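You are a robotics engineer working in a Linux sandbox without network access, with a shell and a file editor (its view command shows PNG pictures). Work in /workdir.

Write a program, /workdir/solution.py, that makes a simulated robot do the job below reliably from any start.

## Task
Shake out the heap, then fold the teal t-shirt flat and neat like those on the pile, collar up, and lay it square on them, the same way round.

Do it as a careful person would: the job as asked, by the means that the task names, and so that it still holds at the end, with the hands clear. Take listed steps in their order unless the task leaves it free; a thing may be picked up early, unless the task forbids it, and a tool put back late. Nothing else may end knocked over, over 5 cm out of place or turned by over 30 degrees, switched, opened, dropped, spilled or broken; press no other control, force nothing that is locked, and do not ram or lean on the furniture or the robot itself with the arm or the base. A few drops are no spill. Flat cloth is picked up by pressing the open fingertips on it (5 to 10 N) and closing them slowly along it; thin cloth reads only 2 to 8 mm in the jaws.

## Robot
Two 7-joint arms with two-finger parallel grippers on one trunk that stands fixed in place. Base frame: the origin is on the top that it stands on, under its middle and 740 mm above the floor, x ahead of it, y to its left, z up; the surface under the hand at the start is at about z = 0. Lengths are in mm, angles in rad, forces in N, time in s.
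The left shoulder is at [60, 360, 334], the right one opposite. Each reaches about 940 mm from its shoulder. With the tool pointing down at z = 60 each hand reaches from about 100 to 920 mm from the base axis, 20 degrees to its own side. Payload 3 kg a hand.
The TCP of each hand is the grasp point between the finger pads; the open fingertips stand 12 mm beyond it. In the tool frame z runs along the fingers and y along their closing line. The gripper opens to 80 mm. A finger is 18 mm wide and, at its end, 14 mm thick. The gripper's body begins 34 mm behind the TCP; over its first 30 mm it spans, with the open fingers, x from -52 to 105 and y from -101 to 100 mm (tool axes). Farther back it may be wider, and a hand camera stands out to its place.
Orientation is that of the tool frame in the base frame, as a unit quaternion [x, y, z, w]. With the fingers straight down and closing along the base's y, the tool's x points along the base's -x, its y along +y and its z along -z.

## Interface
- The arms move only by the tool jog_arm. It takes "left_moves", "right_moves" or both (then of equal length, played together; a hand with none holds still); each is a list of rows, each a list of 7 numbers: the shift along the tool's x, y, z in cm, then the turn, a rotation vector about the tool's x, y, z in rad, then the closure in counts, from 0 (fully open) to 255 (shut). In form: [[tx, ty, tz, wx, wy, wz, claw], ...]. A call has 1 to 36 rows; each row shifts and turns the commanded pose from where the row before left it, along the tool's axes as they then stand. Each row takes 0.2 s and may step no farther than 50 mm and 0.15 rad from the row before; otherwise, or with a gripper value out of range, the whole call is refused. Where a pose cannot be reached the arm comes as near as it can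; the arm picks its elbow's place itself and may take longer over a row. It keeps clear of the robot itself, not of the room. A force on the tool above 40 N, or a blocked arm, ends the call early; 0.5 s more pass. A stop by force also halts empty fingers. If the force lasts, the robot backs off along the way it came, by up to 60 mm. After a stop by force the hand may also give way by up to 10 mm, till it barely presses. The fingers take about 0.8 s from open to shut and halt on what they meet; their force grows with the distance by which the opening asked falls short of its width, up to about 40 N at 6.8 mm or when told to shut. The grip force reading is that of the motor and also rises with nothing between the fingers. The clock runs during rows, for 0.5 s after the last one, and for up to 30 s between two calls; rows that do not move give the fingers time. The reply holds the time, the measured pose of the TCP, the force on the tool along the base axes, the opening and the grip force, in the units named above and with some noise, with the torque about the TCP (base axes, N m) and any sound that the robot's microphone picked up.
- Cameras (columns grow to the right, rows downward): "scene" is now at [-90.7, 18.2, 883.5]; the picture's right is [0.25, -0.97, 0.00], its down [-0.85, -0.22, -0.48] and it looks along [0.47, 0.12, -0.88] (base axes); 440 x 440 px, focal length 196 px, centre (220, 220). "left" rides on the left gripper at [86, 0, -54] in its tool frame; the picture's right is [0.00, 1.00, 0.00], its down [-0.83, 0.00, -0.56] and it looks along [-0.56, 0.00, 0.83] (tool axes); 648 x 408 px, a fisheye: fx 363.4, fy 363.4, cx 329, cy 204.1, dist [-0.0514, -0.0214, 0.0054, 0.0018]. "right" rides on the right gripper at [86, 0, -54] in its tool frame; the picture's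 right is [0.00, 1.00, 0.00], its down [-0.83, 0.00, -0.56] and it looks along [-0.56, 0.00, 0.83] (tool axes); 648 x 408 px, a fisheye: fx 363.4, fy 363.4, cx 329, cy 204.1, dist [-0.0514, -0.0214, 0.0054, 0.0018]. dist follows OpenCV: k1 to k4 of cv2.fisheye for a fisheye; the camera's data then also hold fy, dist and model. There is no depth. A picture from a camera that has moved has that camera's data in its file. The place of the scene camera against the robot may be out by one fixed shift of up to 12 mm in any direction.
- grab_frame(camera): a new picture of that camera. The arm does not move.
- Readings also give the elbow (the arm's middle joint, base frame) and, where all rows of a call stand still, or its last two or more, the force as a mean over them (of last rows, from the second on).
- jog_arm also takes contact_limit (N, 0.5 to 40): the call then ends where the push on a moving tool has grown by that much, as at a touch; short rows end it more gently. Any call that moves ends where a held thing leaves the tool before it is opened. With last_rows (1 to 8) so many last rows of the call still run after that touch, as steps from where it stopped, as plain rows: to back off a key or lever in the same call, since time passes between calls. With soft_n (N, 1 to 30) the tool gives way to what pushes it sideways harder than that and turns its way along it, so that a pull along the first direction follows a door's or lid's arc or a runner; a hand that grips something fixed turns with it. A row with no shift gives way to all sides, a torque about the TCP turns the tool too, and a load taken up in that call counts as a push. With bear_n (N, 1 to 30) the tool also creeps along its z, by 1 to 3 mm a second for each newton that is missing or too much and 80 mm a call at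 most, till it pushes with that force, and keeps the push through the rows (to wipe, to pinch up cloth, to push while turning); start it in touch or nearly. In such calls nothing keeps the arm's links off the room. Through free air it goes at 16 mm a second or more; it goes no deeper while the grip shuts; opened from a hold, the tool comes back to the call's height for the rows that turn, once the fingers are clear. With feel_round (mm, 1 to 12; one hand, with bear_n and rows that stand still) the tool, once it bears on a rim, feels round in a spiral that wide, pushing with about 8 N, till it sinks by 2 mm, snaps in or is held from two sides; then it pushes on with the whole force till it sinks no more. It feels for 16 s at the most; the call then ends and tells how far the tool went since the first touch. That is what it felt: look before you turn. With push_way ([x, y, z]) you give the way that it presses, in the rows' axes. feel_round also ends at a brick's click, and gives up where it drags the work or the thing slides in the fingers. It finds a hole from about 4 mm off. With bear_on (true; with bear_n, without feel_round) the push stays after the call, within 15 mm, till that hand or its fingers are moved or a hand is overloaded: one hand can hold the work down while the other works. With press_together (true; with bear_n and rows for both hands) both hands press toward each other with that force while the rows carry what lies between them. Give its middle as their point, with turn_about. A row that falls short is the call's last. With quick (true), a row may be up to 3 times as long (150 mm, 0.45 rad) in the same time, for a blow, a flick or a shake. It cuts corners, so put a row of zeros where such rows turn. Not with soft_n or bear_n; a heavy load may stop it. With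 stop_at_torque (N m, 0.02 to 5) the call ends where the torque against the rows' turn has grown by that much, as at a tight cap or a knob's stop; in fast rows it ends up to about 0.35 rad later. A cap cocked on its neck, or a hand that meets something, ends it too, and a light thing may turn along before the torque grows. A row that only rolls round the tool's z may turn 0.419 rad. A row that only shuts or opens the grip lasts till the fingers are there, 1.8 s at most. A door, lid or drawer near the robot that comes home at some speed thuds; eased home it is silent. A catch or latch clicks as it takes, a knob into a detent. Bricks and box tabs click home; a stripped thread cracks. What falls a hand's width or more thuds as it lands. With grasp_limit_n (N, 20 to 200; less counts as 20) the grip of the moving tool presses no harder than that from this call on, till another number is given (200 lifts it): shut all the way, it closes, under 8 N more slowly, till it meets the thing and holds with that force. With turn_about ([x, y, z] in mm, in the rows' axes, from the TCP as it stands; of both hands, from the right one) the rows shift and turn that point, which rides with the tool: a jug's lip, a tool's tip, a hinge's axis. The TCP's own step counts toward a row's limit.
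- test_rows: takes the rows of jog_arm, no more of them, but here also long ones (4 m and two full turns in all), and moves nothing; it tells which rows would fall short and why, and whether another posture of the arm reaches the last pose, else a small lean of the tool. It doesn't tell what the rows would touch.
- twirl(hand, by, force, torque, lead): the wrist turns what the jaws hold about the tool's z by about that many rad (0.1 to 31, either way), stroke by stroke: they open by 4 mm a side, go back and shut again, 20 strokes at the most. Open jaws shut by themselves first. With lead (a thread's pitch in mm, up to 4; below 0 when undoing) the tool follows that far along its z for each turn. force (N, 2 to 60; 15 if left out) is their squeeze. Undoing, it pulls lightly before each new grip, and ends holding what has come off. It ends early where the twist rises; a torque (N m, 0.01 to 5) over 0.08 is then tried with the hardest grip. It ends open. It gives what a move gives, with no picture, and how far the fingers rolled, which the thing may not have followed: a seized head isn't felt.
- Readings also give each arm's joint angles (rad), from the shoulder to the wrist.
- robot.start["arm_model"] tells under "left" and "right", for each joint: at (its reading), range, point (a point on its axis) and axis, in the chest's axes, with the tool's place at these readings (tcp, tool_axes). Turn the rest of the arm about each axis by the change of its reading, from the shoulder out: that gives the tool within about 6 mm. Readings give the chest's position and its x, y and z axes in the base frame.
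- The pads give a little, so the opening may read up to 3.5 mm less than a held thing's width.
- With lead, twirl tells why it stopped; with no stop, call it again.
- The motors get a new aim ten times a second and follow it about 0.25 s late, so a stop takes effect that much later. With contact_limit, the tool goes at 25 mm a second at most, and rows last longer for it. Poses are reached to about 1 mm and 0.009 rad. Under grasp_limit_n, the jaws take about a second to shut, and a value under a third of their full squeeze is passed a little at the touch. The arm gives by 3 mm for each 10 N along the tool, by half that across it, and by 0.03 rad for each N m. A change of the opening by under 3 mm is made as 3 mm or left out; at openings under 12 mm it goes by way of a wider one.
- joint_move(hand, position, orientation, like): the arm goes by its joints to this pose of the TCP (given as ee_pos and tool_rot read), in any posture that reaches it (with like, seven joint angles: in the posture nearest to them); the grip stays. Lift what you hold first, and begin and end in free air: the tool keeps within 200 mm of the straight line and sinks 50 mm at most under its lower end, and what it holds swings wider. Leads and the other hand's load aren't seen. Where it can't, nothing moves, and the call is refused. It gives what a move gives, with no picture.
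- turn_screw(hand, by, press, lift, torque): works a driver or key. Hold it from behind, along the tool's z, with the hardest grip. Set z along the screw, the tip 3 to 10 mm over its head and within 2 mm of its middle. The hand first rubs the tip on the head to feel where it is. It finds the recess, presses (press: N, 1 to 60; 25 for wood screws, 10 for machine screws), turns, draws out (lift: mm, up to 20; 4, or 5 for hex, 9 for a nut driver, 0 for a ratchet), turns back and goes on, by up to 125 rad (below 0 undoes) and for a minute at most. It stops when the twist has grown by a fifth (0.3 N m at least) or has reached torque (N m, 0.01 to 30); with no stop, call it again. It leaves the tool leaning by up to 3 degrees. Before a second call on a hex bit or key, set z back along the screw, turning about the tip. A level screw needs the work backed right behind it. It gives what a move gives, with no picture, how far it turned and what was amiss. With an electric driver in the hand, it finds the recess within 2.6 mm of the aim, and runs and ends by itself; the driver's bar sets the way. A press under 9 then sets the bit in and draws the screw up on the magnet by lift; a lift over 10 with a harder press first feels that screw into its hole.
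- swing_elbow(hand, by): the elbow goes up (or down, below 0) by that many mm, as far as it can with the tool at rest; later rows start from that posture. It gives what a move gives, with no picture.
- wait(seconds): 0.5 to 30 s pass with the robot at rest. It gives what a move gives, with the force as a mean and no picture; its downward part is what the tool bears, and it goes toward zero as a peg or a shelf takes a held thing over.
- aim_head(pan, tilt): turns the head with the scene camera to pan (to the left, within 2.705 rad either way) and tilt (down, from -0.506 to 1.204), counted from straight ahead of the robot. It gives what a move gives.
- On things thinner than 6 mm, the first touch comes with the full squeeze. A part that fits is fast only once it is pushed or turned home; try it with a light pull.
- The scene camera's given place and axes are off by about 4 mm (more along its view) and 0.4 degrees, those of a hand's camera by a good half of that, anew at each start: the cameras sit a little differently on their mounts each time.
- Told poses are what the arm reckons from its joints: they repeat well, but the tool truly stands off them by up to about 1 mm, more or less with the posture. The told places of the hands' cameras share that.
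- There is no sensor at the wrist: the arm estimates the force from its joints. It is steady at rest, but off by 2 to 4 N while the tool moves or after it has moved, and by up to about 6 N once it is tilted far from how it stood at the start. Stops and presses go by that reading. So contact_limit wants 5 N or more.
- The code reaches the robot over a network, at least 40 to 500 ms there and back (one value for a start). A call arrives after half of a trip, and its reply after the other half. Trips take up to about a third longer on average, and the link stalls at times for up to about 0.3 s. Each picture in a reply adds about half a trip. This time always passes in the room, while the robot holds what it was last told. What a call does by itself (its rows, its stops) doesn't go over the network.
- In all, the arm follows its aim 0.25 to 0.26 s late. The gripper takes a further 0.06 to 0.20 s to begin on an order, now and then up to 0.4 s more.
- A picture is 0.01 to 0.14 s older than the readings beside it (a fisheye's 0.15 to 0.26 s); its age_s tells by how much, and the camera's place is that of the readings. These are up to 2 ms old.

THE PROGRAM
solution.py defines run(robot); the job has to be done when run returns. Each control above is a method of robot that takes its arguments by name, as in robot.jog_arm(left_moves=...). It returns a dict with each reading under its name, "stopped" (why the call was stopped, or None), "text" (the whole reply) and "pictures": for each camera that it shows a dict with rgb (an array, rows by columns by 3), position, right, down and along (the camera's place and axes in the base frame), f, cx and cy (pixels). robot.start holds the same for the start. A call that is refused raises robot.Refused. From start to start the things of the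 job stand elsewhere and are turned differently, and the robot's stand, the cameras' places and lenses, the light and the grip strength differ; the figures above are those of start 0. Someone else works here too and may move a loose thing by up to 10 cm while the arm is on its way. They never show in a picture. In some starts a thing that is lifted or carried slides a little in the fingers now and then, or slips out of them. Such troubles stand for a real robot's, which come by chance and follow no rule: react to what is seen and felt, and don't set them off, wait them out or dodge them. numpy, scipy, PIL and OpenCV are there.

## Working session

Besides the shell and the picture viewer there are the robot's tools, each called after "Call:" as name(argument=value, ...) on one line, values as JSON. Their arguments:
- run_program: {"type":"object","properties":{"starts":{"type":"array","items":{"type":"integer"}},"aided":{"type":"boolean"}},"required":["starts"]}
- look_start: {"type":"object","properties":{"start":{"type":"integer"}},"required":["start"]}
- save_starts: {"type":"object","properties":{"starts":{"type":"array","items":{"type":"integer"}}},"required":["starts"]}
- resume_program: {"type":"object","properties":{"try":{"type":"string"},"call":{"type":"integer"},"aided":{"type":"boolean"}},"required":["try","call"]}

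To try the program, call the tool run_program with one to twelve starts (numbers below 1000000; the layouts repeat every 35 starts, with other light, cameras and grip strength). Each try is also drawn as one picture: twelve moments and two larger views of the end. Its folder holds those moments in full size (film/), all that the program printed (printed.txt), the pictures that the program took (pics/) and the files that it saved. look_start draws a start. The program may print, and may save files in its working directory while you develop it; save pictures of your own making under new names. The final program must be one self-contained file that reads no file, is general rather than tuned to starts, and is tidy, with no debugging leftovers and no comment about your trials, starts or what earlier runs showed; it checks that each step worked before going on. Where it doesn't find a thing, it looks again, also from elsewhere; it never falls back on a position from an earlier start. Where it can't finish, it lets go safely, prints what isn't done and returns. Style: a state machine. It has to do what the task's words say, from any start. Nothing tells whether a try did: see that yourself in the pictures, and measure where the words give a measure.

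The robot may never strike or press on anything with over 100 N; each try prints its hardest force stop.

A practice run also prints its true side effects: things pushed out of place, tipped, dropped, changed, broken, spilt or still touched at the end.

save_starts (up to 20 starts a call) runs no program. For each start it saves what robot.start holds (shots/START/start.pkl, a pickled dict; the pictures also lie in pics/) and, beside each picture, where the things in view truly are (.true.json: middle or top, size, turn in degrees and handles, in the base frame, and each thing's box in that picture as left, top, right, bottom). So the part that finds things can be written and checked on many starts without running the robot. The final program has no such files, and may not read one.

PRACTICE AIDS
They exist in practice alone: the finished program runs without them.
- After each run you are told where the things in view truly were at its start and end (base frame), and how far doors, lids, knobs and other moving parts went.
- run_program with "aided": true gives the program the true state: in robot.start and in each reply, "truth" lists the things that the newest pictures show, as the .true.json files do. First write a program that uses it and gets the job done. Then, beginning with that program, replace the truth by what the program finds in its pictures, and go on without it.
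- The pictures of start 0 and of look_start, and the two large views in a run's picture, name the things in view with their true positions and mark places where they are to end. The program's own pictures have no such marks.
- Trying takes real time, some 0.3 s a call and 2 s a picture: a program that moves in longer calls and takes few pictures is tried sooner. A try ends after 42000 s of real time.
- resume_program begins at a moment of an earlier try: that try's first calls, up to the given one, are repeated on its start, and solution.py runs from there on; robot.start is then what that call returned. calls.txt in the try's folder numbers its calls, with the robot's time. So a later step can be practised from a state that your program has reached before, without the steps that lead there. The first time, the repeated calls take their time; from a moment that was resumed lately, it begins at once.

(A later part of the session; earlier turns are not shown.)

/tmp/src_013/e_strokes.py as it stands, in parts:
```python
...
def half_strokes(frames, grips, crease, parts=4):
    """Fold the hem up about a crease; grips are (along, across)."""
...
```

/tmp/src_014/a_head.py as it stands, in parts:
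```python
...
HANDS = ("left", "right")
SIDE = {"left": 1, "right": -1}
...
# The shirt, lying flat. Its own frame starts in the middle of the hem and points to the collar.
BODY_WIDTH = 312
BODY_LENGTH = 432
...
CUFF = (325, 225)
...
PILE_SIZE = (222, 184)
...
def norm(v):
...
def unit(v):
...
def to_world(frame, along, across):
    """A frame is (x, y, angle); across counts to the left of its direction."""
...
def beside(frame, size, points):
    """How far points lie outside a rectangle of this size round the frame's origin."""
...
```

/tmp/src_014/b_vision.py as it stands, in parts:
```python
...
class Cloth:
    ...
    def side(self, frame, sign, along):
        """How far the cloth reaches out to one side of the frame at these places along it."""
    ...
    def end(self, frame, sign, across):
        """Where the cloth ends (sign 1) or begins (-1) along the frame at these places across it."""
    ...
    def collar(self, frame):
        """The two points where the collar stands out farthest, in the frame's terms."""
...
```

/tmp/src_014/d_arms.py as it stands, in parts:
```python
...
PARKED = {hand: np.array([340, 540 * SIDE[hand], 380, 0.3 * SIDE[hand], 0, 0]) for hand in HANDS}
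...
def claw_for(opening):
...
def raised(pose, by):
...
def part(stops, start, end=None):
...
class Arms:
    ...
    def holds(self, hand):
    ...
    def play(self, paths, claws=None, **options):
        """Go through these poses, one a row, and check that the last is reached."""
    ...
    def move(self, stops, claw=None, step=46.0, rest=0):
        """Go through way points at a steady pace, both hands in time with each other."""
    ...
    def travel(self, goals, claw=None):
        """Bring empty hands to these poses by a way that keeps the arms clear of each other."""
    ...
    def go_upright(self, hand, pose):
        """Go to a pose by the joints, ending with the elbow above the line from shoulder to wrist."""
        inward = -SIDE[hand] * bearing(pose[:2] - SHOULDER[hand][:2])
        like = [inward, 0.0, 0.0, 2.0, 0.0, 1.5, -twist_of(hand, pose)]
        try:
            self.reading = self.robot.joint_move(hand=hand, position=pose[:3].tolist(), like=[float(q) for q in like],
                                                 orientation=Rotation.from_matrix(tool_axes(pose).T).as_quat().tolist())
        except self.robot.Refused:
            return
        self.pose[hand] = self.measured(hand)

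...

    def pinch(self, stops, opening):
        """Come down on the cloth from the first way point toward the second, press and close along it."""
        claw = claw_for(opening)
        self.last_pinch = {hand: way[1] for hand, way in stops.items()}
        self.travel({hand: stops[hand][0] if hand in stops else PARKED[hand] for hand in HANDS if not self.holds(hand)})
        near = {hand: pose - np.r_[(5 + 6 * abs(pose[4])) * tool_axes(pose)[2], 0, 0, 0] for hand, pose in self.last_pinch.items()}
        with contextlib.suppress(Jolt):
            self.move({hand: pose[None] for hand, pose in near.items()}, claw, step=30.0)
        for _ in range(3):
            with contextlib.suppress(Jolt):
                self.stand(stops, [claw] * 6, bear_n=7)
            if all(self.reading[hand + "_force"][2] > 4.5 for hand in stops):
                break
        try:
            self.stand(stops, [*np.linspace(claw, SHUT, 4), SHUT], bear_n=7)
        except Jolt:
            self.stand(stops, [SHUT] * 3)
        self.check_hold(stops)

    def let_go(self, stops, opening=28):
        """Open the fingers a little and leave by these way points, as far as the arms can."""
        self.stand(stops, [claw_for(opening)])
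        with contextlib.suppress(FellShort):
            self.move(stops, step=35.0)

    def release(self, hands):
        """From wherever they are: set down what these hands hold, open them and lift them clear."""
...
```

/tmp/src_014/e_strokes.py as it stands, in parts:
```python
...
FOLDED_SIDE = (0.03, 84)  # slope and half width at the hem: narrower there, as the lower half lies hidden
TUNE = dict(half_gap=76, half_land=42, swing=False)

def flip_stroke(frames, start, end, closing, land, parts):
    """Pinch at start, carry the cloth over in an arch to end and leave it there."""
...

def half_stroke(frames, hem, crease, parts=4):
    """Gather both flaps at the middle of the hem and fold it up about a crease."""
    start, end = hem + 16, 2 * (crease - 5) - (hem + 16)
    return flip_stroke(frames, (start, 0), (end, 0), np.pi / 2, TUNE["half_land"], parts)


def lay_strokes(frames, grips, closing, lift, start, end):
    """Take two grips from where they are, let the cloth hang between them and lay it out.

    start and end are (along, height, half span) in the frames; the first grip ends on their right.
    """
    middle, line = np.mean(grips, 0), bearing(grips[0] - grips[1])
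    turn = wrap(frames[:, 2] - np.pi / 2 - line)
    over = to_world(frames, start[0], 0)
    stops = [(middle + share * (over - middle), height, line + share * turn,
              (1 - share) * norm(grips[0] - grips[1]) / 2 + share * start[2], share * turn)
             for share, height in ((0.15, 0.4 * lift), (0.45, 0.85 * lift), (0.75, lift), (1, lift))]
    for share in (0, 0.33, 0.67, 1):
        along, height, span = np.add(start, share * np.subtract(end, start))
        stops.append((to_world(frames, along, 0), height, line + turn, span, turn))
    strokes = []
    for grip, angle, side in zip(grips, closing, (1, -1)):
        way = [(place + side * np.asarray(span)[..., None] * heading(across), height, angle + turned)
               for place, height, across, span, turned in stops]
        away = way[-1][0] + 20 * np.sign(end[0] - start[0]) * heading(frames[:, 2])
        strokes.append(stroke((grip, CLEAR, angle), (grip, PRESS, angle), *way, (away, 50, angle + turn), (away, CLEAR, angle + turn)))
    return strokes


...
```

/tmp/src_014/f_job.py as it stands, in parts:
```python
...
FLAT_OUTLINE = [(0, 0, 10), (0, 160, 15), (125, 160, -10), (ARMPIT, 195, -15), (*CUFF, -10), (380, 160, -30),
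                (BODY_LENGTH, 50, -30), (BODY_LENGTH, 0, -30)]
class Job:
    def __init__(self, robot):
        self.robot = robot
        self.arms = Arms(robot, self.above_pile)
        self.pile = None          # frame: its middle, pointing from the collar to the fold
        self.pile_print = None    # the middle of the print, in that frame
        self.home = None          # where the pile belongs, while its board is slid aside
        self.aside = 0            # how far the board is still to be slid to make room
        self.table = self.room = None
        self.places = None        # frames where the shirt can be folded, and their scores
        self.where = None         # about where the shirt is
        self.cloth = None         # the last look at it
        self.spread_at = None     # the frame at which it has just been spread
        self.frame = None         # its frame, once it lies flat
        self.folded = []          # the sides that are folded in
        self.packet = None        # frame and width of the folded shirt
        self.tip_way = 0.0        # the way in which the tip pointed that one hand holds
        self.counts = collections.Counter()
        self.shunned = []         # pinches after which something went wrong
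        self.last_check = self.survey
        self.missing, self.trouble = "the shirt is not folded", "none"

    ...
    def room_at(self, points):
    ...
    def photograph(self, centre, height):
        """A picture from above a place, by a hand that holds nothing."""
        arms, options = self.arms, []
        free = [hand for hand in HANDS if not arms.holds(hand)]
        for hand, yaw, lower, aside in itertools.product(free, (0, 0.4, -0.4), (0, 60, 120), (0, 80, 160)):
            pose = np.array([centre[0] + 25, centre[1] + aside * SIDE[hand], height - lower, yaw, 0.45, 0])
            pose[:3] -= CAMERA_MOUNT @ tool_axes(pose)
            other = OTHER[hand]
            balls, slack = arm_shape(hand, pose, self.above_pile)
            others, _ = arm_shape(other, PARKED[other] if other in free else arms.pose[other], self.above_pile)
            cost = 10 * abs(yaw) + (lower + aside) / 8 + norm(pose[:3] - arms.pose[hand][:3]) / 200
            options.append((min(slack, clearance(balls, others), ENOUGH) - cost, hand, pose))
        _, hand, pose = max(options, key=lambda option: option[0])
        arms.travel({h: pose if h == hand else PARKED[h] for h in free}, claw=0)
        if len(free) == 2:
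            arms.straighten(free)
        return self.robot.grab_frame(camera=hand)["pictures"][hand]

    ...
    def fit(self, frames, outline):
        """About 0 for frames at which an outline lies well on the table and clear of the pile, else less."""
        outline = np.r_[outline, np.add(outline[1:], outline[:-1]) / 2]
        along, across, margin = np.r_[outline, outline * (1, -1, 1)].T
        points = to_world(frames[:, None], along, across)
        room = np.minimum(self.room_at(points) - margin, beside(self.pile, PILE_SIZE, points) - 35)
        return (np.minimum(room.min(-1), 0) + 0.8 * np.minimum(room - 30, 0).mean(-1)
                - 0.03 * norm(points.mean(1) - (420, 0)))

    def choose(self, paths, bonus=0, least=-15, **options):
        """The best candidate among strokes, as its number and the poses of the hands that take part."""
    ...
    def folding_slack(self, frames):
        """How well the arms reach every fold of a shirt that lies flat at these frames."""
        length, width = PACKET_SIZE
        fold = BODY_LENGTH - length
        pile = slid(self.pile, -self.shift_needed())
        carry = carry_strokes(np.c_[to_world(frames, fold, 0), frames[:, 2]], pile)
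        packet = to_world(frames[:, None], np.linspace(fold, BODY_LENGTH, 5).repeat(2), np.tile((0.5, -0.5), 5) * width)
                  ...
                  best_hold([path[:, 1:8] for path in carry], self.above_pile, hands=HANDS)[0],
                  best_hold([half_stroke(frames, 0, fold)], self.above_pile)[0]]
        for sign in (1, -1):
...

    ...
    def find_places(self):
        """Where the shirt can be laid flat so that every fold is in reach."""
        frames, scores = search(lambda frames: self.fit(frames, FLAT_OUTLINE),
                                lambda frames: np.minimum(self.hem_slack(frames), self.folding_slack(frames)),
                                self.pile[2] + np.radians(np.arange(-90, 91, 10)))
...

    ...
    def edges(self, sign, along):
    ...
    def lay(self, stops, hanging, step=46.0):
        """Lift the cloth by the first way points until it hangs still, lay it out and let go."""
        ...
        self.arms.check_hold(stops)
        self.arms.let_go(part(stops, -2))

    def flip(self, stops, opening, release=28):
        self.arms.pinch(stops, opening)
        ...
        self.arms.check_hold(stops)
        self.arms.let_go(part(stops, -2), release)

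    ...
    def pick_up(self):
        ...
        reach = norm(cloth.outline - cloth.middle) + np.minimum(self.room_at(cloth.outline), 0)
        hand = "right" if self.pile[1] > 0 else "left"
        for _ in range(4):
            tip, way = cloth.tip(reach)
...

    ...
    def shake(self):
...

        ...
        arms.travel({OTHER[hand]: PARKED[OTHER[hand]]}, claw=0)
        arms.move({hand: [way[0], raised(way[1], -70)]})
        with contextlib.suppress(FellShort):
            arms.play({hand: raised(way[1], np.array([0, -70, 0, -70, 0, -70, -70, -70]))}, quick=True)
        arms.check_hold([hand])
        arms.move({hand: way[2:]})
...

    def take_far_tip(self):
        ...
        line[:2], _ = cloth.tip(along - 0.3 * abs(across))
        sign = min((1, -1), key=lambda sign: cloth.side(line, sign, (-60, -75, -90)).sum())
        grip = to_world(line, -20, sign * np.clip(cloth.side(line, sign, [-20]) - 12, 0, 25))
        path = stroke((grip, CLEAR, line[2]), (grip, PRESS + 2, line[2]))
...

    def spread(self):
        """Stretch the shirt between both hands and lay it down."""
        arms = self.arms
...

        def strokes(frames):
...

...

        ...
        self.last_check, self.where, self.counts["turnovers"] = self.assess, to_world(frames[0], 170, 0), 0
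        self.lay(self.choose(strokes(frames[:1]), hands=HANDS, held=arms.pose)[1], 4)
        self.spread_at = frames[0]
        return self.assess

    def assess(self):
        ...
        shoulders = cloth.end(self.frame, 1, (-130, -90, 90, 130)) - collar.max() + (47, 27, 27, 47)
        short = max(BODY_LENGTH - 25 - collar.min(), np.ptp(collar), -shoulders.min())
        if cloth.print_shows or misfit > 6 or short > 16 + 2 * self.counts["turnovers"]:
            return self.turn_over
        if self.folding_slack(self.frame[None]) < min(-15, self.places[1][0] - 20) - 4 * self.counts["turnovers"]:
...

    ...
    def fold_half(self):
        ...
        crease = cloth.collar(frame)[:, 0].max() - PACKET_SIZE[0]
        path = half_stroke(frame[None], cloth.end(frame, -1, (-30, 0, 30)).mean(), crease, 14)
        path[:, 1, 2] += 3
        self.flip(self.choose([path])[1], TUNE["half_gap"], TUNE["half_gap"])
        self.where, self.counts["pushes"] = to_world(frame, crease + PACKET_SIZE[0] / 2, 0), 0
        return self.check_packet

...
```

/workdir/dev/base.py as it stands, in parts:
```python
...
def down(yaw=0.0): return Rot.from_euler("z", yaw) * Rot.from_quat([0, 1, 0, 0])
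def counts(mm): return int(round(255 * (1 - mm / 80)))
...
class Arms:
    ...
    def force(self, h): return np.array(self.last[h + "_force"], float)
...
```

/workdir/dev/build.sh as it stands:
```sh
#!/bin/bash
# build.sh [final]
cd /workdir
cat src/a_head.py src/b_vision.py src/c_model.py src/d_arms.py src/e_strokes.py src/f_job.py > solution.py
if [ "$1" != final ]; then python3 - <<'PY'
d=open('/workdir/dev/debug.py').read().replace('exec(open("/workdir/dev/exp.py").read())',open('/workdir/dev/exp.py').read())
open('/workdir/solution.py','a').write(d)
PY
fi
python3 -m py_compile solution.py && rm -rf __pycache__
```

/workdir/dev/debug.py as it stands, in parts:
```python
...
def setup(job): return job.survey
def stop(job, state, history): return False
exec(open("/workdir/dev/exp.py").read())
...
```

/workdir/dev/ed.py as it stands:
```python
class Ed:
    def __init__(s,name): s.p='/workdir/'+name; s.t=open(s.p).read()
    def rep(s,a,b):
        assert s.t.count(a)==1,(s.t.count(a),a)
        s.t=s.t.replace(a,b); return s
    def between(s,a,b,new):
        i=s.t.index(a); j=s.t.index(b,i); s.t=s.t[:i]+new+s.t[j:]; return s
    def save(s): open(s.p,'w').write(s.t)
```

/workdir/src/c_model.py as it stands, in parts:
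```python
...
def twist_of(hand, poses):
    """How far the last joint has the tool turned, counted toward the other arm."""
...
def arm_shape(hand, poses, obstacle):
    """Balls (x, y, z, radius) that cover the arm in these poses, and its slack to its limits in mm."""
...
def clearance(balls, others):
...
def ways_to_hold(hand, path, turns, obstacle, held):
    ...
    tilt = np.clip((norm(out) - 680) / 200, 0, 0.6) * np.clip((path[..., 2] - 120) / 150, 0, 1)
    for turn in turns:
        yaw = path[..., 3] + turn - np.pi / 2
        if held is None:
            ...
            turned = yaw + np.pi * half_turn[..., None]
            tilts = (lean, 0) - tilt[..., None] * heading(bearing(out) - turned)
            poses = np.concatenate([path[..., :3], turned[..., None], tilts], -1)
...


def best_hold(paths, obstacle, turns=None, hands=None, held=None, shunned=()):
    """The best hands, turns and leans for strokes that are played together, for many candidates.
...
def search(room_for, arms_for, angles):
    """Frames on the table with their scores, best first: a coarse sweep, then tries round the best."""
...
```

```bash
cd /workdir && cat dev/turnovers.py; grep -h -B1 -A0 "^STATE \(carry\|bring_pile\)" runs/013_*/log.txt | grep pile | cut -c1-120
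```

```text
import sys; sys.path.insert(0,'/workdir/dev')
from spreadshow import *
ims=[];lab=[]
for n in sys.argv[1:]:
    for run in runs(n):
        L,S=steps(run); hp=hand_pics(run)
        for j,(i,st,k) in enumerate(S[:-2]):
            if st!='turn_over' or S[j+1][1]!='assess' or S[j-1][1]=='regrip': continue
            J=pickle.load(open(run+'/job_%03d.pkl'%k,'rb')); J2=pickle.load(open(run+'/job_%03d.pkl'%S[j+1][2],'rb')); F=J['frame']
            j2=j+1 if S[j+2][1]!='recover' else j+3
            if j2+1>=len(S): continue
            C=cloth_at(run,hp,S[j2][2],S[j2+1][2],J,J2['where'])
            if C is None: continue
            hold=[l for l in L[i:S[j+1][0]] if "'left': array" in l][-1]; P={h:np.array(ast.literal_eval(x)) for h,x in re.findall(r"'(.)\w+': array\((\[.*?\])\)",hold)}
            f,m=C.find_hem()
            if f is None: continue
            f=C.squared(f,{1:OPEN_SIDE,-1:OPEN_SIDE}); col=C.collar(f)
            jog=[l for l in L[i:S[j+1][0]] if ' jog ' in l]; g=np.array([ast.literal_eval(x) for x in re.findall(r"\('.', (\[.*?\]),",jog[-2])],float)
            w=re.findall(r"\], ([\d.]+), \[",jog[-3])
            T=[round(np.degrees(wrap(P[h][3]+np.pi/2-F[2],np.pi))) for h in 'lr']
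            print(run.split('/')[-1],'turns',T,'lean',[P[h][4] for h in 'lr'],'w',w,'misfit %.1f'%m,'collar',col[:,0].round(),'width',(C.side(f,1,(30,120,200))+C.side(f,-1,(30,120,200))).round(),'rel',to_frame(f,g[:,:2]).round().tolist(),S[j2+1][1])
            R=np.array([heading(f[2]),heading(f[2]+np.pi/2)]); a,b=np.meshgrid(np.arange(460,-30,-2.),np.arange(250,-250,-2.),indexing='ij')
            ims.append(np.clip(C.plan.sample(C.plan.rgb,to_world(f,a,b)),0,255).astype(np.uint8)); lab.append(run.split('/')[-1][1:].replace('_start',':')+str(T))
grid(ims,7,labels=lab)
   pile [448.8  272.25  -0.13] frame [ 477.53 -107.95    0.82] [160.]
   pile [420.46 456.17   0.4 ] frame [345.94 -48.42  -4.26] [179.]
STATE bring_pile call 90 t 266.6 real 2290
   pile [546.73 160.09   0.45] frame [346.02 -47.8   -4.26] [179.]
   pile [527.49 480.91  -0.  ] frame [502.18  40.     0.05] [177.]
STATE bring_pile call 91 t 295.3 real 2923
   pile [530.52 306.55   0.03] frame [502.13  40.17   0.05] [177.]
STATE bring_pile call 100 t 318.6 real 2946
   pile [531.61 265.42   0.05] frame [502.64  40.22   0.05] [180.]
   pile [429.39 481.54   0.2 ] frame [484.21 -20.88  -0.36] [169.]
STATE bring_pile call 75 t 245.4 real 2708
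   pile [475.41 268.77   0.23] frame [483.87 -21.41  -0.35] [170.]
   pile [475.76 268.75   0.24] frame [481.9  -20.76  -0.37] [167.]
   pile [545.68 504.08   0.06] frame [550.33 -36.13   0.07] [181.]
STATE bring_pile call 82 t 257.2 real 2514
   pile [564.41 222.45   0.1 ] frame [550.96 -40.3    0.07] [181.]
   pile [434.98 380.17   0.23] frame [540.5  -15.32   0.15] [176.]
STATE bring_pile call 149 t 481.7 real 4134
   pile [472.88 220.18   0.27] frame [541.14 -15.     0.15] [176.]
   pile [503.   456.56  -0.26] frame [497.67 -47.27  -0.2 ] [177.]
STATE bring_pile call 80 t 232.2 real 2499
   pile [498.4  392.85  -0.2 ] frame [498.27 -47.2   -0.21] [176.]
STATE bring_pile call 90 t 255.7 real 2520
   pile [488.88 349.67  -0.19] frame [497.5  -47.12  -0.21] [177.]
```

```bash
cd /workdir && dev/build.sh final && sed -i "s/'rel',to_frame(f,g\[:,:2\]).round().tolist(),/'sleeve',[int(C.side(f,k,np.arange(230,400,4)).max()) for k in (1,-1)],'P' if C.print_shows else 'b',/" dev/turnovers.py && python3 dev/turnovers.py 14 | sed 's/np.float64//g'
```

```text
014_start0 turns [0, 0] lean [(-0.17), (0.2)] w ['2.9', '2.5'] misfit 3.5 collar [426. 426.] width [315. 313. 316.] sleeve [226, 242] b fold_side
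014_start1 turns [0, 0] lean [(-0.35), (0.4)] w ['2.6', '2.6'] misfit 4.0 collar [442. 438.] width [311. 313. 311.] sleeve [206, 242] b fold_side
014_start3 turns [0, 0] lean [(0.0), (0.0)] w ['1.8', '2.4'] misfit 4.4 collar [435. 428.] width [315. 314. 315.] sleeve [235, 236] b fold_side
014_start4 turns [0, 0] lean [(-0.17), (0.4)] w ['2.3', '2.5'] misfit 6.5 collar [431. 428.] width [316. 322. 316.] sleeve [241, 244] b turn_over
014_start4 turns [0, 0] lean [(-0.17), (0.4)] w ['2.3', '2.9'] misfit 6.2 collar [431. 434.] width [321. 319. 321.] sleeve [245, 218] P turn_over
014_start4 turns [0, 0] lean [(-0.17), (0.4)] w ['3.4', '3.2'] misfit 6.3 collar [424. 426.] width [314. 320. 320.] sleeve [222, 244] b turn_over
014_start5 turns [0, 0] lean [(0.0), (0.0)] w ['3.8', '3.4'] misfit 4.4 collar [436. 432.] width [313. 312. 316.] sleeve [174, 247] b turn_over
014_start5 turns [0, 0] lean [(0.2), (0.0)] w ['3.6', '2.6'] misfit 4.9 collar [433. 431.] width [322. 322. 320.] sleeve [205, 195] P turn_over
014_start5 turns [0, 0] lean [(0.0), (0.0)] w ['3.0', '3.2'] misfit 4.9 collar [436. 434.] width [321. 322. 322.] sleeve [242, 208] b fold_side
014_start7 turns [0, 0] lean [(0.2), (0.0)] w ['2.3', '2.3'] misfit 3.9 collar [432. 436.] width [313. 312. 315.] sleeve [239, 235] b fold_side
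014_start9 turns [0, 0] lean [(0.4), (-0.17)] w ['2.1', '3.5'] misfit 5.5 collar [421. 427.] width [304. 305. 314.] sleeve [239, 243] P turn_over
014_start9 turns [0, 0] lean [(0.0), (0.4)] w ['3.6', '3.4'] misfit 3.6 collar [436. 433.] width [313. 315. 315.] sleeve [186, 244] b turn_over
014_start10 turns [0, 0] lean [(0.0), (0.2)] w ['2.8', '2.1'] misfit 3.6 collar [435. 429.] width [307. 304. 304.] sleeve [185, 217] b turn_over
014_start10 turns [0, 0] lean [(0.0), (0.2)] w ['2.8', '2.4'] misfit 2.7 collar [428. 420.] width [307. 308. 306.] sleeve [219, 209] P turn_over
014_start10 turns [0, 0] lean [(0.0), (0.2)] w ['2.8', '2.1'] misfit 3.6 collar [432. 428.] width [309. 313. 314.] sleeve [228, 220] b fold_side
014_start12 turns [0, 0] lean [(-0.35), (0.2)] w ['1.8', '2.9'] misfit 4.3 collar [435. 425.] width [310. 307. 306.] sleeve [216, 241] b fold_side
014_start21 turns [0, 0] lean [(-0.35), (0.4)] w ['2.2', '2.5'] misfit 4.7 collar [438. 435.] width [299. 306. 311.] sleeve [246, 234] P turn_over
014_start21 turns [0, 0] lean [(-0.35), (0.0)] w ['1.8', '1.4'] misfit 2.7 collar [437. 436.] width [306. 311. 316.] sleeve [196, 201] b fold_side
014_start30 turns [0, 0] lean [(0.2), (0.0)] w ['3.5', '2.6'] misfit 4.0 collar [438. 437.] width [317. 313. 315.] sleeve [192, 241] b fold_side
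```

View /tmp/a.png

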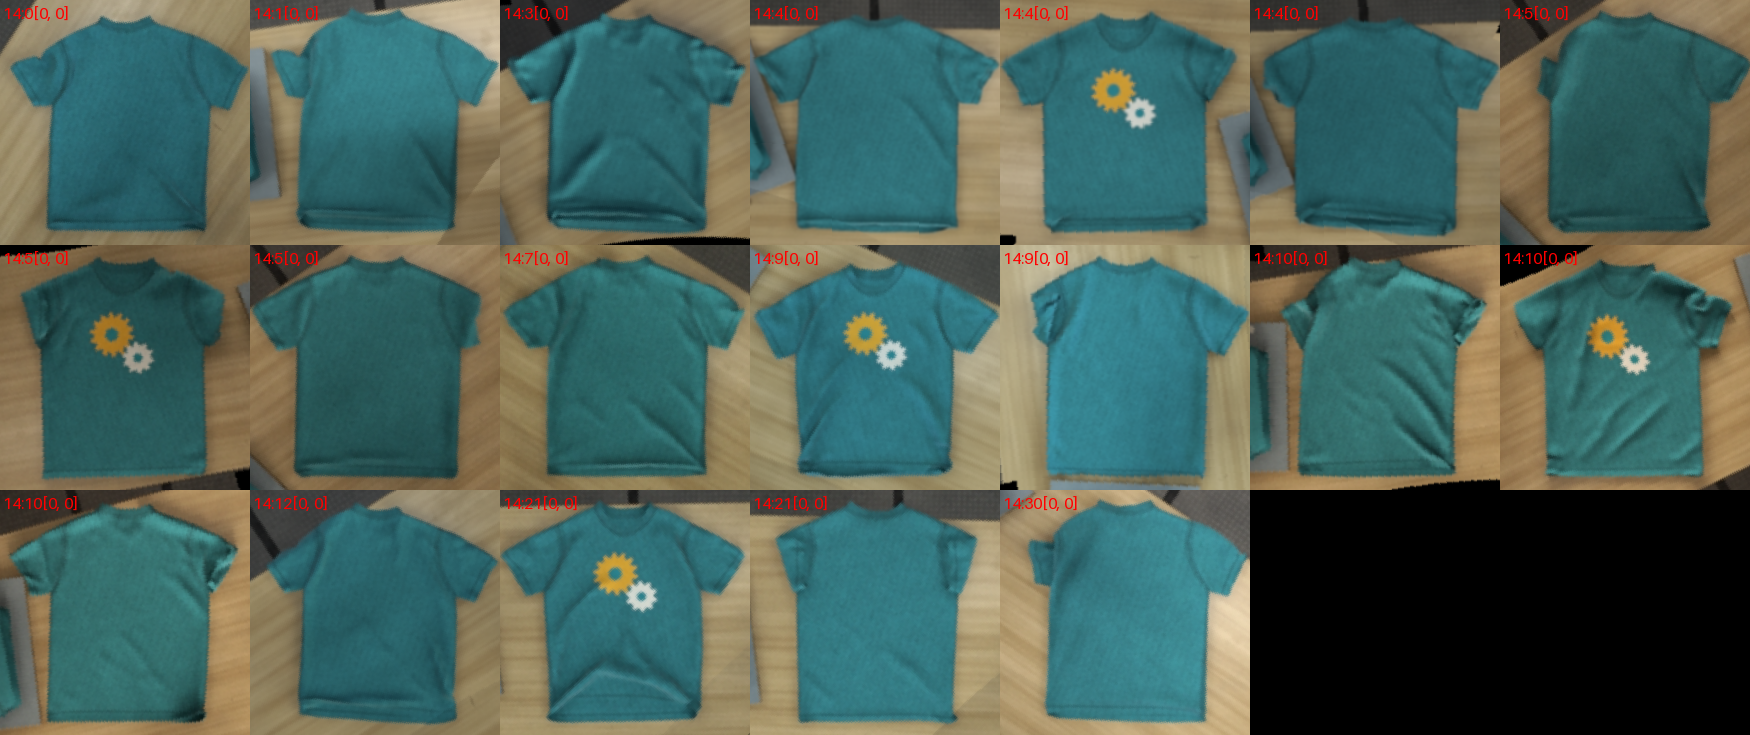

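```bash
cd /workdir && python3 - <<'EOF'
import sys; sys.path.insert(0,'dev')
from ed import Ed
Ed('src/a_head.py').rep("BODY_WIDTH = 312","BODY_WIDTH = 314").save()
e=Ed('src/d_arms.py')
e.rep("like = [inward, 0.0, 0.0, 2.0, 0.0, 1.5, -twist_of(hand, pose)]","like = [inward, 0.0, 0.0, 2.6, -0.1, 0.3, -twist_of(hand, pose)]")
e.rep('''    def pinch(self, stops, opening):
        """Come down on the cloth from the first way point toward the second, press and close along it."""
        claw = claw_for(opening)
        self.last_pinch = {hand: way[1] for hand, way in stops.items()}
        self.travel({hand: stops[hand][0] if hand in stops else PARKED[hand] for hand in HANDS if not self.holds(hand)})
''','''    def approach(self, goals):
        """Bring empty hands to these poses; the last way to close quarters is made with upright elbows."""
        gap = goals["left"][:2] - goals["right"][:2] if len(goals) == 2 else np.array([np.inf, 0])
        if norm(gap) > 220:
            return self.travel(goals)
        self.travel({hand: goals[hand] + np.r_[40 * SIDE[hand] * unit(gap), 0, 0, 0, 0] for hand in HANDS})
        for hand in HANDS:
            self.go_upright(hand, goals[hand])
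        self.move({hand: [goals[hand]] for hand in HANDS})

    def jerk(self, hands, depth):
        """Shake what these hands hold, down and up again."""
        with contextlib.suppress(FellShort):
            self.play({hand: raised(self.pose[hand], -depth * np.array([1, 0, 1, 0, 1, 0, 0, 0])) for hand in hands}, quick=True)

    def pull_taut(self, force):
        """Draw the hands apart until the cloth between them pulls with this force."""
        line = unit(self.pose["left"][:3] - self.pose["right"][:3])
        for _ in range(5):
            if np.subtract(self.reading["right_force"], self.reading["left_force"]) @ line / 2 < force:
                with contextlib.suppress(FellShort):
                    self.move({hand: [self.pose[hand] + np.r_[10 * SIDE[hand] * line, 0, 0, 0]] for hand in HANDS})

    def pinch(self, stops, opening):
        """Come down on the cloth from the first way point toward the second, press and close along it."""
        claw = claw_for(opening)
        self.last_pinch = {hand: way[1] for hand, way in stops.items()}
        self.approach({hand: stops[hand][0] if hand in stops else PARKED[hand] for hand in HANDS if not self.holds(hand)})
''')
e.save()
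e=Ed('src/e_strokes.py')
e.between("def half_stroke(","def lay_strokes",'''def half_strokes(frames, grips, crease, parts=4):
    """Fold the hem up about a crease; grips are (along, across)."""
    return [flip_stroke(frames, (along, across), (2 * (crease - TUNE["half_taken"]) - along, across), 0, TUNE["half_land"], parts)
            for along, across in grips]


''')
e.rep('TUNE = dict(half_gap=76, half_land=42, swing=False)','TUNE = dict(half_taken=8, half_land=42)')
e.save()
e=Ed('src/f_job.py')
e.rep("best_hold([half_stroke(frames, 0, fold)], self.above_pile)[0]]","best_hold(half_strokes(frames, [(10, 66), (10, -66)], fold), self.above_pile)[0]]")
e.between("        path = half_stroke(frame[None]","        self.where, self.counts[\"pushes\"]",'''        corners = [sign * (np.median(self.edges(sign, (25, 35, 45))) - 17) for sign in (1, -1)]
        paths = half_strokes(frame[None], [(cloth.end(frame, -1, [across])[0] + 10, across) for across in corners], crease, 14)
        for path in paths:
            path[:, 1, 2] += 3
        self.flip(self.choose(paths, turns=[(0, 0.4, -0.4)] * 2)[1], 42)
''')
e.rep("def flip(self, stops, opening, release=28):","def flip(self, stops, opening):")
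e.rep("self.arms.let_go(part(stops, -2), release)","self.arms.let_go(part(stops, -2))")
# fit: interior points
e.rep('''        room = np.minimum(self.room_at(points) - margin, beside(self.pile, PILE_SIZE, points) - 35)
''','''        inner = to_world(frames[:, None], along, across / 3)
        room = np.minimum(self.room_at(points) - margin, beside(self.pile, PILE_SIZE, np.array([points, inner])).min(0) - 35)
''')
# photograph
e.rep('''        for hand, yaw, lower, aside in itertools.product(free, (0, 0.4, -0.4), (0, 60, 120), (0, 80, 160)):
            pose = np.array([centre[0] + 25, centre[1] + aside * SIDE[hand], height - lower, yaw, 0.45, 0])
''','''        for hand, yaw, lower, aside, back in itertools.product(free, (0, 0.4, -0.4), (0, 60, 120), (0, 80, 160), (0, 100)):
            pose = np.array([centre[0] + 25 - back, centre[1] + aside * SIDE[hand], height - lower, yaw, 0.45 - back / height, 0])
''')
e.rep("cost = 10 * abs(yaw) + (lower + aside) / 8 +","cost = 10 * abs(yaw) + (lower + aside + 2 * back) / 8 +")
e.rep('''        arms.travel({h: pose if h == hand else PARKED[h] for h in free}, claw=0)
        if len(free) == 2:''','''        with contextlib.suppress(FellShort):
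            arms.travel({h: pose if h == hand else PARKED[h] for h in free}, claw=0)
        if len(free) == 2:''')
# shake
e.rep('''        arms.move({hand: [way[0], raised(way[1], -70)]})
        with contextlib.suppress(FellShort):
            arms.play({hand: raised(way[1], np.array([0, -70, 0, -70, 0, -70, -70, -70]))}, quick=True)
''','''        arms.move({hand: way[:2]})
        arms.jerk([hand], 70)
''')
e.rep('''        self.lay(self.choose(strokes(frames[:1]), hands=HANDS, held=arms.pose)[1], 4)
''','''        _, stops = self.choose(strokes(frames[:1]), hands=HANDS, held=arms.pose)
        arms.move(part(stops, 0, 4))
        arms.pull_taut(10)
        arms.move(part(stops, 3, 4))
        arms.jerk(HANDS, 110)
        self.lay(part(stops, 3), 1)
''')
e.rep('"""Stretch the shirt between both hands and lay it down."""','"""Stretch the shirt between both hands, shake it so that it unrolls, and lay it down."""')
# short hang
e.rep('''        sign = min((1, -1), key=lambda sign: cloth.side(line, sign, (-60, -75, -90)).sum())
''','''        if norm(line[:2] - held[:2]) < 300:  # it hangs short, so it is held somewhere in the middle
            arms.release([holder])
            self.next_tip = line[:2]
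            return self.pick_up
        sign = min((1, -1), key=lambda sign: cloth.side(line, sign, (-60, -75, -90)).sum())
''')
e.rep('''        hand = "right" if self.pile[1] > 0 else "left"
        for _ in range(4):''','''        if self.next_tip is not None:
            reach += 100 * (norm(cloth.outline - self.next_tip) < 60)
            self.next_tip = None
        hand = "right" if self.pile[1] > 0 else "left"
        for _ in range(4):''')
e.rep('''        self.tip_way = 0.0 ''','''        self.next_tip = None      # where to pick it up next, if that is known
        self.tip_way = 0.0 ''')
e.rep('''        short = max(BODY_LENGTH - 25 - collar.min(), np.ptp(collar), -shoulders.min())
        if cloth.print_shows or misfit > 6 or short > 16 + 2 * self.counts["turnovers"]:
''','''        sleeve = min(self.edges(sign, np.arange(230, 400, 4)).max() for sign in (1, -1))
        short = max(BODY_LENGTH - 25 - collar.min(), np.ptp(collar), -shoulders.min(), CUFF[1] - sleeve, 2.5 * misfit)
        if cloth.print_shows or short > 16 + 2 * self.counts["turnovers"]:
''')
e.save()
EOF
cp /tmp/exp_014.py dev/exp.py && python3 - <<'EOF'
import sys; sys.path.insert(0,'/workdir/dev')
from ed import Ed
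e=Ed('dev/exp.py')
e.between("ORDER","_look =","")
e.between("_travel =","def stop","")
e.rep("> 330 and","> 260 and")
e.save()
EOF
cat dev/exp.py; dev/build.sh && timeout 500 python3 dev/mock.py 0 4 1 26 2>&1 | tail -20; cat dev/places.py | head -30
```

```text
_look = Job.look
def look(s, *a, **k):
    c = _look(s, *a, **k)
    if s.folded and s.last_check == s.check_sides:
        f = c.squared(s.frame, {g: OPEN_SIDE for g in (1, -1) if g not in s.folded} or {1: FOLDED_SIDE, -1: FOLDED_SIDE})
        log("   sides", s.folded, [c.side(f, g, (30, 120, 210, 300, 370)).round().astype(int).tolist() for g in (1, -1)], "collar", c.collar(f).round().astype(int).tolist())
    if s.last_check == s.check_packet: log("   packet", np.round(fit_box(c.outline, s.frame[2])[1:]))
    return c
Job.look = look
_lap = Job.look_at_pile
def look_at_pile(s, near, top):
    r = _lap(s, near, top)
    if r and top > PILE_TOP:
        o, g = (to_frame(s.pile, p) for p in r); log("   onpile", o.min(0).round(), o.max(0).round(), "print", (g - s.pile_print).round())
    return r
Job.look_at_pile = look_at_pile
def take_off(s):
    log("   would take off:", s.missing); print("FAULT", s.missing); return s.return_pile
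Job.take_off = take_off
def stop(job, state, history): return job.arms.reading["time"] > 260 and state.__name__ in ("pick_up", "turn_over", "regrip", "assess") or job.counts["troubles"] > 3
0: pick_up spread turn_over fold_side fold_side fold_half bring_pile carry return_pile
4: pick_up spread turn_over fold_side fold_side fold_half carry return_pile
1: pick_up make_room spread turn_over fold_side fold_side fold_half bring_pile carry return_pile
26: !!! SHORT left (array([758., 298.,  16.]), 26, 0.02, array([ 0.  ,  1.65, -0.04,  0.12,  0.32,  1.68, -2.36]))
!!! SHORT left (array([785., 325., 146.]), 9, 0.01, array([ 0.01,  1.48, -0.78,  0.12,  1.05,  1.87, -2.38]))
!!! SHORT left (array([739., 235., 244.]), 9, 0.01, array([ 0.18,  1.38, -1.48,  0.12,  1.69,  2.16,  0.54]))
pick_up make_room spread turn_over fold_side fold_side fold_half bring_pile carry return_pile
import sys,os; sys.path.insert(0,'/workdir/dev')
from mock import Mock,W,sym,HALF
from view import grid,cv2
from armdata import *
import geo
out=sys.argv[1]; ims=[];lab=[]
for i in map(int,sys.argv[2:]):
    m=Mock(i); job=Job(m)
    try: job.survey()
    except Exception as e: print(i,repr(e)); continue
    F,S=job.places; f=F[:1]
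    print(i,'pile',job.pile.round(2),'shift',job.shift_needed(),'place',f[0].round(2),'score %.0f fit %.0f hem %.0f fold %.0f'%(S[0],job.fit(f,FLAT_OUTLINE)[0],job.hem_slack(f)[0],job.folding_slack(f)[0]),flush=True)
    im=geo.top(m.start['pictures']['scene'],-200,900,-700,800,res=5).copy()
    px=lambda p:np.stack([(800-p[...,1])/5,(900-p[...,0])/5],-1).round().astype(np.int32)
    cv2.polylines(im,[px(W(f[0],sym(HALF)))],True,(255,0,0),1)
    cv2.polylines(im,[px(job.table.outline(job.room>0))],True,(0,0,255),1)
    ims.append(im); lab.append(f'{i} {S[0]:.0f}')
grid(ims,5,out=out,labels=lab)
```

```bash
cd /workdir && dev/build.sh final && (python3 dev/places.py /tmp/b.png 0 3 4 5 7 9 10 12 14 15 16 17 18 19 23 24 25 > /tmp/p1.txt & python3 dev/places.py /tmp/a.png 1 2 6 8 11 13 20 21 22 26 27 28 29 30 31 32 33 34 > /tmp/p2.txt; wait); cat /tmp/p1.txt /tmp/p2.txt; dev/build.sh
```

```text
0 pile [5.1901e+02 4.8854e+02 1.7000e-01] shift 280 place [403.21 211.61  -1.3 ] score 6 fit -2 hem 38 fold 7
3 pile [ 4.5643e+02  3.7929e+02 -1.2000e-01] shift 0 place [ 377.56 -219.93    1.27] score 5 fit -1 hem 38 fold 6
4 pile [5.1061e+02 2.0330e+02 3.6000e-01] shift 0 place [ 3.3090e+02 -2.5485e+02  3.2000e-01] score 0 fit -7 hem 38 fold 7
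5 pile [4.3394e+02 3.8272e+02 2.3000e-01] shift 140 place [227.74  36.38  -0.34] score 0 fit -2 hem 32 fold 2
7 pile [ 5.0650e+02  4.5826e+02 -2.6000e-01] shift 60 place [ 397.7  -205.97    1.28] score 6 fit -2 hem 38 fold 7
9 pile [ 4.4666e+02  2.8736e+02 -1.7000e-01] shift 0 place [ 328.25 -294.48    0.95] score 5 fit -4 hem 38 fold 9
10 pile [ 4.4709e+02  2.7464e+02 -1.2000e-01] shift 0 place [ 321.49 -313.15    0.96] score 4 fit -4 hem 27 fold 8
12 pile [4.1664e+02 4.6095e+02 4.1000e-01] shift 280 place [196.95  22.05  -0.43] score -1 fit -2 hem 6 fold 2
14 pile [525.93 480.49   0.  ] shift 180 place [373.19 234.39  -0.99] score 7 fit -3 hem 16 fold 10
15 pile [4.2684e+02 4.8311e+02 1.9000e-01] shift 240 place [280.   140.    -0.68] score 3 fit -2 hem 28 fold 5
16 pile [ 4.9954e+02  4.3298e+02 -7.0000e-02] shift 80 place [400.16 212.42  -1.27] score 6 fit -2 hem 16 fold 7
17 pile [5.4555e+02 5.0784e+02 7.0000e-02] shift 260 place [401.51 208.99  -1.27] score 6 fit -2 hem 38 fold 7
18 pile [4.3361e+02 3.4800e+02 1.1000e-01] shift 160 place [186.68  27.35  -0.47] score -9 fit -6 hem 8 fold -3
19 pile [4.7265e+02 5.0975e+02 5.0000e-02] shift 160 place [ 328.54 -294.72    0.95] score 4 fit -5 hem 38 fold 9
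23 pile [4.7310e+02 4.6655e+02 2.4000e-01] shift 220 place [321.79 194.02  -1.18] score -3 fit -2 hem 33 fold -1
24 pile [ 3.9673e+02  3.7206e+02 -1.6000e-01] shift 60 place [368.39 155.93  -1.82] score -29 fit -5 hem 33 fold -24
25 pile [5.0326e+02 5.2115e+02 1.2000e-01] shift 260 place [396.71 211.48  -1.28] score 6 fit -2 hem 38 fold 7
1 pile [558.92  90.98  -0.8 ] shift 0 place [219.58  49.63  -0.98] score -44 fit -22 hem -14 fold -23
2 pile [541.11 146.96  -0.99] shift 0 place [188.67  74.76  -0.89] score -60 fit -27 hem -30 fold -33
6 pile [ 4.3044e+02  2.3484e+02 -1.6000e-01] shift 0 place [188.92  11.01  -0.49] score -12 fit -5 hem -7 fold -3
8 pile [ 3.8280e+02  3.5825e+02 -1.5000e-01] shift 320 place [319.24  91.5   -1.17] score -48 fit -5 hem 5 fold -43
11 pile [310.87 175.05  -0.  ] shift 140 place [ 89.5  -90.51  -0.4 ] score -85 fit -9 hem -44 fold -77
13 pile [3.6894e+02 4.0583e+02 7.0000e-02] shift 300 place [208.18  -5.04  -0.7 ] score -19 fit -7 hem -11 fold -12
20 pile [5.4367e+02 1.6455e+02 7.0000e-02] shift 0 place [ 3.3612e+02 -2.5720e+02  2.1000e-01] score -6 fit -9 hem 38 fold 3
21 pile [554.   193.45  -0.64] shift 0 place [196.02  69.84  -0.79] score -32 fit -12 hem -19 fold -20
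22 pile [4.1379e+02 4.9279e+02 9.0000e-02] shift 100 place [210.97  25.85  -0.38] score 2 fit -2 hem 15 fold 4
26 pile [602.   148.35  -0.76] shift 0 place [209.39  62.43  -0.88] score -20 fit -5 hem -14 fold -15
27 pile [537.85 212.94  -0.73] shift 0 place [200.86  75.15  -0.78] score -32 fit -12 hem -15 fold -20
28 pile [5.0046e+02 4.1150e+02 2.3000e-01] shift 200 place [414.28 187.11  -1.36] score 5 fit -2 hem 34 fold 7
29 pile [ 4.1637e+02  4.9384e+02 -9.0000e-02] shift 140 place [213.38  16.48  -0.4 ] score 2 fit -2 hem 7 fold 4
30 pile [ 3.9355e+02  5.2549e+02 -3.4000e-01] shift 60 place [210.3   52.44  -0.3 ] score -22 fit -1 hem 16 fold -21
31 pile [ 4.4251e+02  3.1101e+02 -2.6000e-01] shift 0 place [ 320.   -300.      0.96] score 4 fit -4 hem 32 fold 8
32 pile [3.8498e+02 3.7641e+02 1.2000e-01] shift 240 place [233.17  -3.79  -0.44] score -6 fit -3 hem -3 fold -1
33 pile [ 4.2873e+02  3.9197e+02 -1.4000e-01] shift 0 place [209.86  18.07  -0.4 ] score 3 fit -2 hem 7 fold 5
34 pile [4.4168e+02 3.7130e+02 4.3000e-01] shift 180 place [238.1   -5.69  -0.64] score -9 fit -5 hem -3 fold -4
```

```bash
cd /workdir && python3 - <<'EOF'
import sys; sys.path.insert(0,'dev')
from ed import Ed
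e=Ed('src/c_model.py')
e.rep('''    for turn in turns:
        yaw = path''','''    # Near its shoulder, a hand that leaned back would straighten the wrist.
    far_out = np.clip((norm(out[..., :2]) - 380) / 100, 0, 1)
    for turn in turns:
        yaw = path''')
e.rep('''            tilts = (lean, 0) - tilt''','''            tilts = np.maximum(lean, lean * far_out)[..., None] * (1, 0) - tilt''')
e.save()
EOF
dev/build.sh final; cat > /tmp/t2.py <<'EOF'
import numpy as np
exec(open('/workdir/solution.py').read())
np.set_printoptions(precision=2,suppress=True,linewidth=200)
for fr in ([230,0,0],[260,0,0],[230,30,-0.3],[230,-40,0.3],[260,-40,0],[300,0,0],[330,-255,0.3]):
    fr=np.array([fr],float); ob=lambda q:99+q[...,2]
    sc,st=best_hold(half_strokes(fr,[(10,66),(10,-66)],206),ob)
    b=[arm_shape(h,st[h][0],ob) for h in HANDS]
    here,there=b[0][0],b[1][0]
    D=norm(here[:,:,None,:3]-there[:,None,:,:3])-here[:,:,None,3]-there[:,None,:,3]
    print(fr[0],sc,[st[h][0,[1,-3],4] for h in HANDS],clearance(here,there).round(),[np.unravel_index(d.argmin(),d.shape) for d in D[[1,-3]]],b[0][1].min().round(),b[1][1].min().round())
EOF
python3 /tmp/t2.py | sed 's/np.int64//g'
```

```text
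[230.   0.   0.] [9.97] [array([-0.  , -0.17]), array([-0.  , -0.17])] [32. 32. 32. 59. 30. 15. 17. 21.] [((6), (6)), ((5), (5))] 57.0 57.0
[260.   0.   0.] [9.14] [array([-0.  , -0.17]), array([-0.  , -0.35])] [32. 32. 44. 51. 31. 16. 20. 27.] [((6), (6)), ((5), (5))] 71.0 58.0
[230.   30.   -0.3] [16.54] [array([-0.  , -0.35]), array([-0.  , -0.17])] [32. 32. 33. 62. 42. 24. 28. 35.] [((6), (6)), ((5), (5))] 48.0 49.0
[230.  -40.    0.3] [17.49] [array([-0.  , -0.17]), array([-0.  , -0.35])] [32. 32. 33. 63. 43. 25. 29. 36.] [((6), (6)), ((5), (5))] 45.0 40.0
[260. -40.   0.] [9.68] [array([-0.05, -0.35]), array([-0.  , -0.17])] [41. 41. 51. 51. 32. 17. 21. 27.] [((8), (8)), ((5), (5))] 59.0 42.0
[300.   0.   0.] [12.59] [array([-0.02, -0.35]), array([-0.02, -0.35])] [40. 40. 65. 46. 35. 22. 28. 35.] [((8), (8)), ((5), (5))] 59.0 59.0
[ 330.  -255.     0.3] [8.03] [array([-0.35, -0.35]), array([0., 0.])] [14. 33. 38. 42. 27. 17. 17. 19.] [((6), (5)), ((5), (5))] 62.0 15.0
```

```bash
cd /workdir && python3 - <<'EOF'
import sys; sys.path.insert(0,'dev')
from ed import Ed
e=Ed('src/f_job.py')
e.rep("best_hold(half_strokes(frames, [(10, 66), (10, -66)], fold), self.above_pile)[0]]","best_hold(half_strokes(frames, [(10, 66), (10, -66)], fold), self.above_pile)[0] + 8]")
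e.rep('''        frames, scores = search(lambda frames: self.fit(frames, FLAT_OUTLINE),
''','''        frames, scores = search(lambda frames: self.fit(frames, FLAT_OUTLINE) - 8 * abs(frames[:, 2] - self.pile[2]),
''')
e.save()
Ed('dev/places.py').rep("out=sys.argv[1];","np.set_printoptions(precision=2,suppress=True)\nout=sys.argv[1];").save()
EOF
dev/build.sh final && (python3 dev/places.py /tmp/b.png 0 3 4 5 7 9 10 12 14 15 16 17 18 19 23 24 25 > /tmp/p1.txt & python3 dev/places.py /tmp/a.png 1 2 6 8 11 13 20 21 22 26 27 28 29 30 31 32 33 34 > /tmp/p2.txt; wait); cat /tmp/p1.txt /tmp/p2.txt | sed 's/  */ /g'; dev/build.sh
```

```text
0 pile [519.01 488.54 0.17] shift 280 place [ 315.14 -143.86 0.29] score 29 fit -4 hem 39 fold 34
3 pile [456.43 379.29 -0.12] shift 0 place [246.71 57.53 -0.52] score 25 fit -2 hem 39 fold 31
4 pile [510.61 203.3 0.36] shift 0 place [ 317.13 -127.81 -0.04] score 9 fit -6 hem 26 fold 18
5 pile [433.94 382.72 0.23] shift 160 place [264.64 -86.15 0.23] score 20 fit -3 hem 30 fold 23
7 pile [506.5 458.26 -0.26] shift 60 place [302.74 129.37 -0.34] score 29 fit -4 hem 39 fold 34
9 pile [446.66 287.36 -0.17] shift 0 place [269.61 -0.63 -0.33] score 10 fit -3 hem 23 fold 15
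10 pile [447.09 274.64 -0.12] shift 0 place [268.05 -4.71 -0.34] score 8 fit -4 hem 19 fold 14
12 pile [416.64 460.95 0.41] shift 280 place [204.69 23.99 -0.51] score -2 fit -3 hem 10 fold 8
14 pile [525.93 480.49 0. ] shift 180 place [277.56 -99.93 0.34] score 26 fit -3 hem 39 fold 32
15 pile [426.84 483.11 0.19] shift 240 place [246.37 -68.68 0.2 ] score 19 fit -2 hem 21 fold 21
16 pile [499.54 432.98 -0.07] shift 80 place [270.66 -91.57 0.34] score 26 fit -2 hem 39 fold 31
17 pile [545.55 507.84 0.07] shift 260 place [ 304.83 -133.18 0.31] score 28 fit -4 hem 39 fold 34
18 pile [433.61 348. 0.11] shift 160 place [191.25 26.7 -0.41] score -3 fit -7 hem 8 fold 9
19 pile [472.65 509.75 0.05] shift 160 place [257.02 39.61 -0.56] score 20 fit -4 hem 36 fold 29
23 pile [473.1 466.55 0.24] shift 220 place [245.61 33.57 -0.55] score 16 fit -5 hem 35 fold 27
24 pile [396.73 372.06 -0.16] shift 60 place [210.46 68.3 -0.73] score -36 fit -28 hem -2 fold -4
25 pile [503.26 521.15 0.12] shift 260 place [ 294.29 -116.61 0.34] score 29 fit -4 hem 39 fold 34
1 pile [558.92 90.98 -0.8 ] shift 0 place [206.22 43.51 -0.96] score -40 fit -15 hem -17 fold -24
2 pile [541.11 146.96 -0.99] shift 0 place [187.49 71.8 -0.89] score -54 fit -26 hem -27 fold -28
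6 pile [430.44 234.84 -0.16] shift 0 place [189.88 16.32 -0.52] score -11 fit -6 hem -1 fold -2
8 pile [382.8 358.25 -0.15] shift 340 place [293.92 3.98 -0.49] score -31 fit -49 hem 36 fold 21
11 pile [310.87 175.05 -0. ] shift 140 place [ 92.66 -74.98 -0.49] score -77 fit -12 hem -52 fold -61
13 pile [368.94 405.83 0.07] shift 300 place [201.24 12.22 -0.64] score -17 fit -6 hem 1 fold -6
20 pile [543.67 164.55 0.07] shift 0 place [ 337.9 -206.31 0.08] score 2 fit -11 hem 38 fold 12
21 pile [554. 193.45 -0.64] shift 0 place [204.7 69.7 -0.74] score -27 fit -17 hem -9 fold -9
22 pile [413.79 492.79 0.09] shift 100 place [223.52 72.21 -0.44] score 14 fit -1 hem 32 fold 19
26 pile [602. 148.35 -0.76] shift 0 place [239.24 31.5 -0.74] score -7 fit -21 hem 30 fold 14
27 pile [537.85 212.94 -0.73] shift 0 place [194.55 72.64 -0.73] score -30 fit -12 hem -18 fold -15
28 pile [500.46 411.5 0.23] shift 200 place [ 312.08 -138.96 0.3 ] score 29 fit -4 hem 39 fold 34
29 pile [416.37 493.84 -0.09] shift 140 place [210.35 55.08 -0.38] score 13 fit -1 hem 25 fold 17
30 pile [393.55 525.49 -0.34] shift 60 place [210.71 54.08 -0.34] score -21 fit -1 hem 20 fold -20
31 pile [442.51 311.01 -0.26] shift 0 place [198.73 36.2 -0.33] score 16 fit -2 hem 18 fold 18
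32 pile [384.98 376.41 0.12] shift 240 place [234.9 20.42 -0.64] score 10 fit -4 hem 20 fold 20
33 pile [428.73 391.97 -0.14] shift 0 place [216.92 29.17 -0.22] score 17 fit -1 hem 22 fold 19
34 pile [441.68 371.3 0.43] shift 180 place [ 292.69 -249.38 0.5 ] score 5 fit -6 hem 38 fold 12
```

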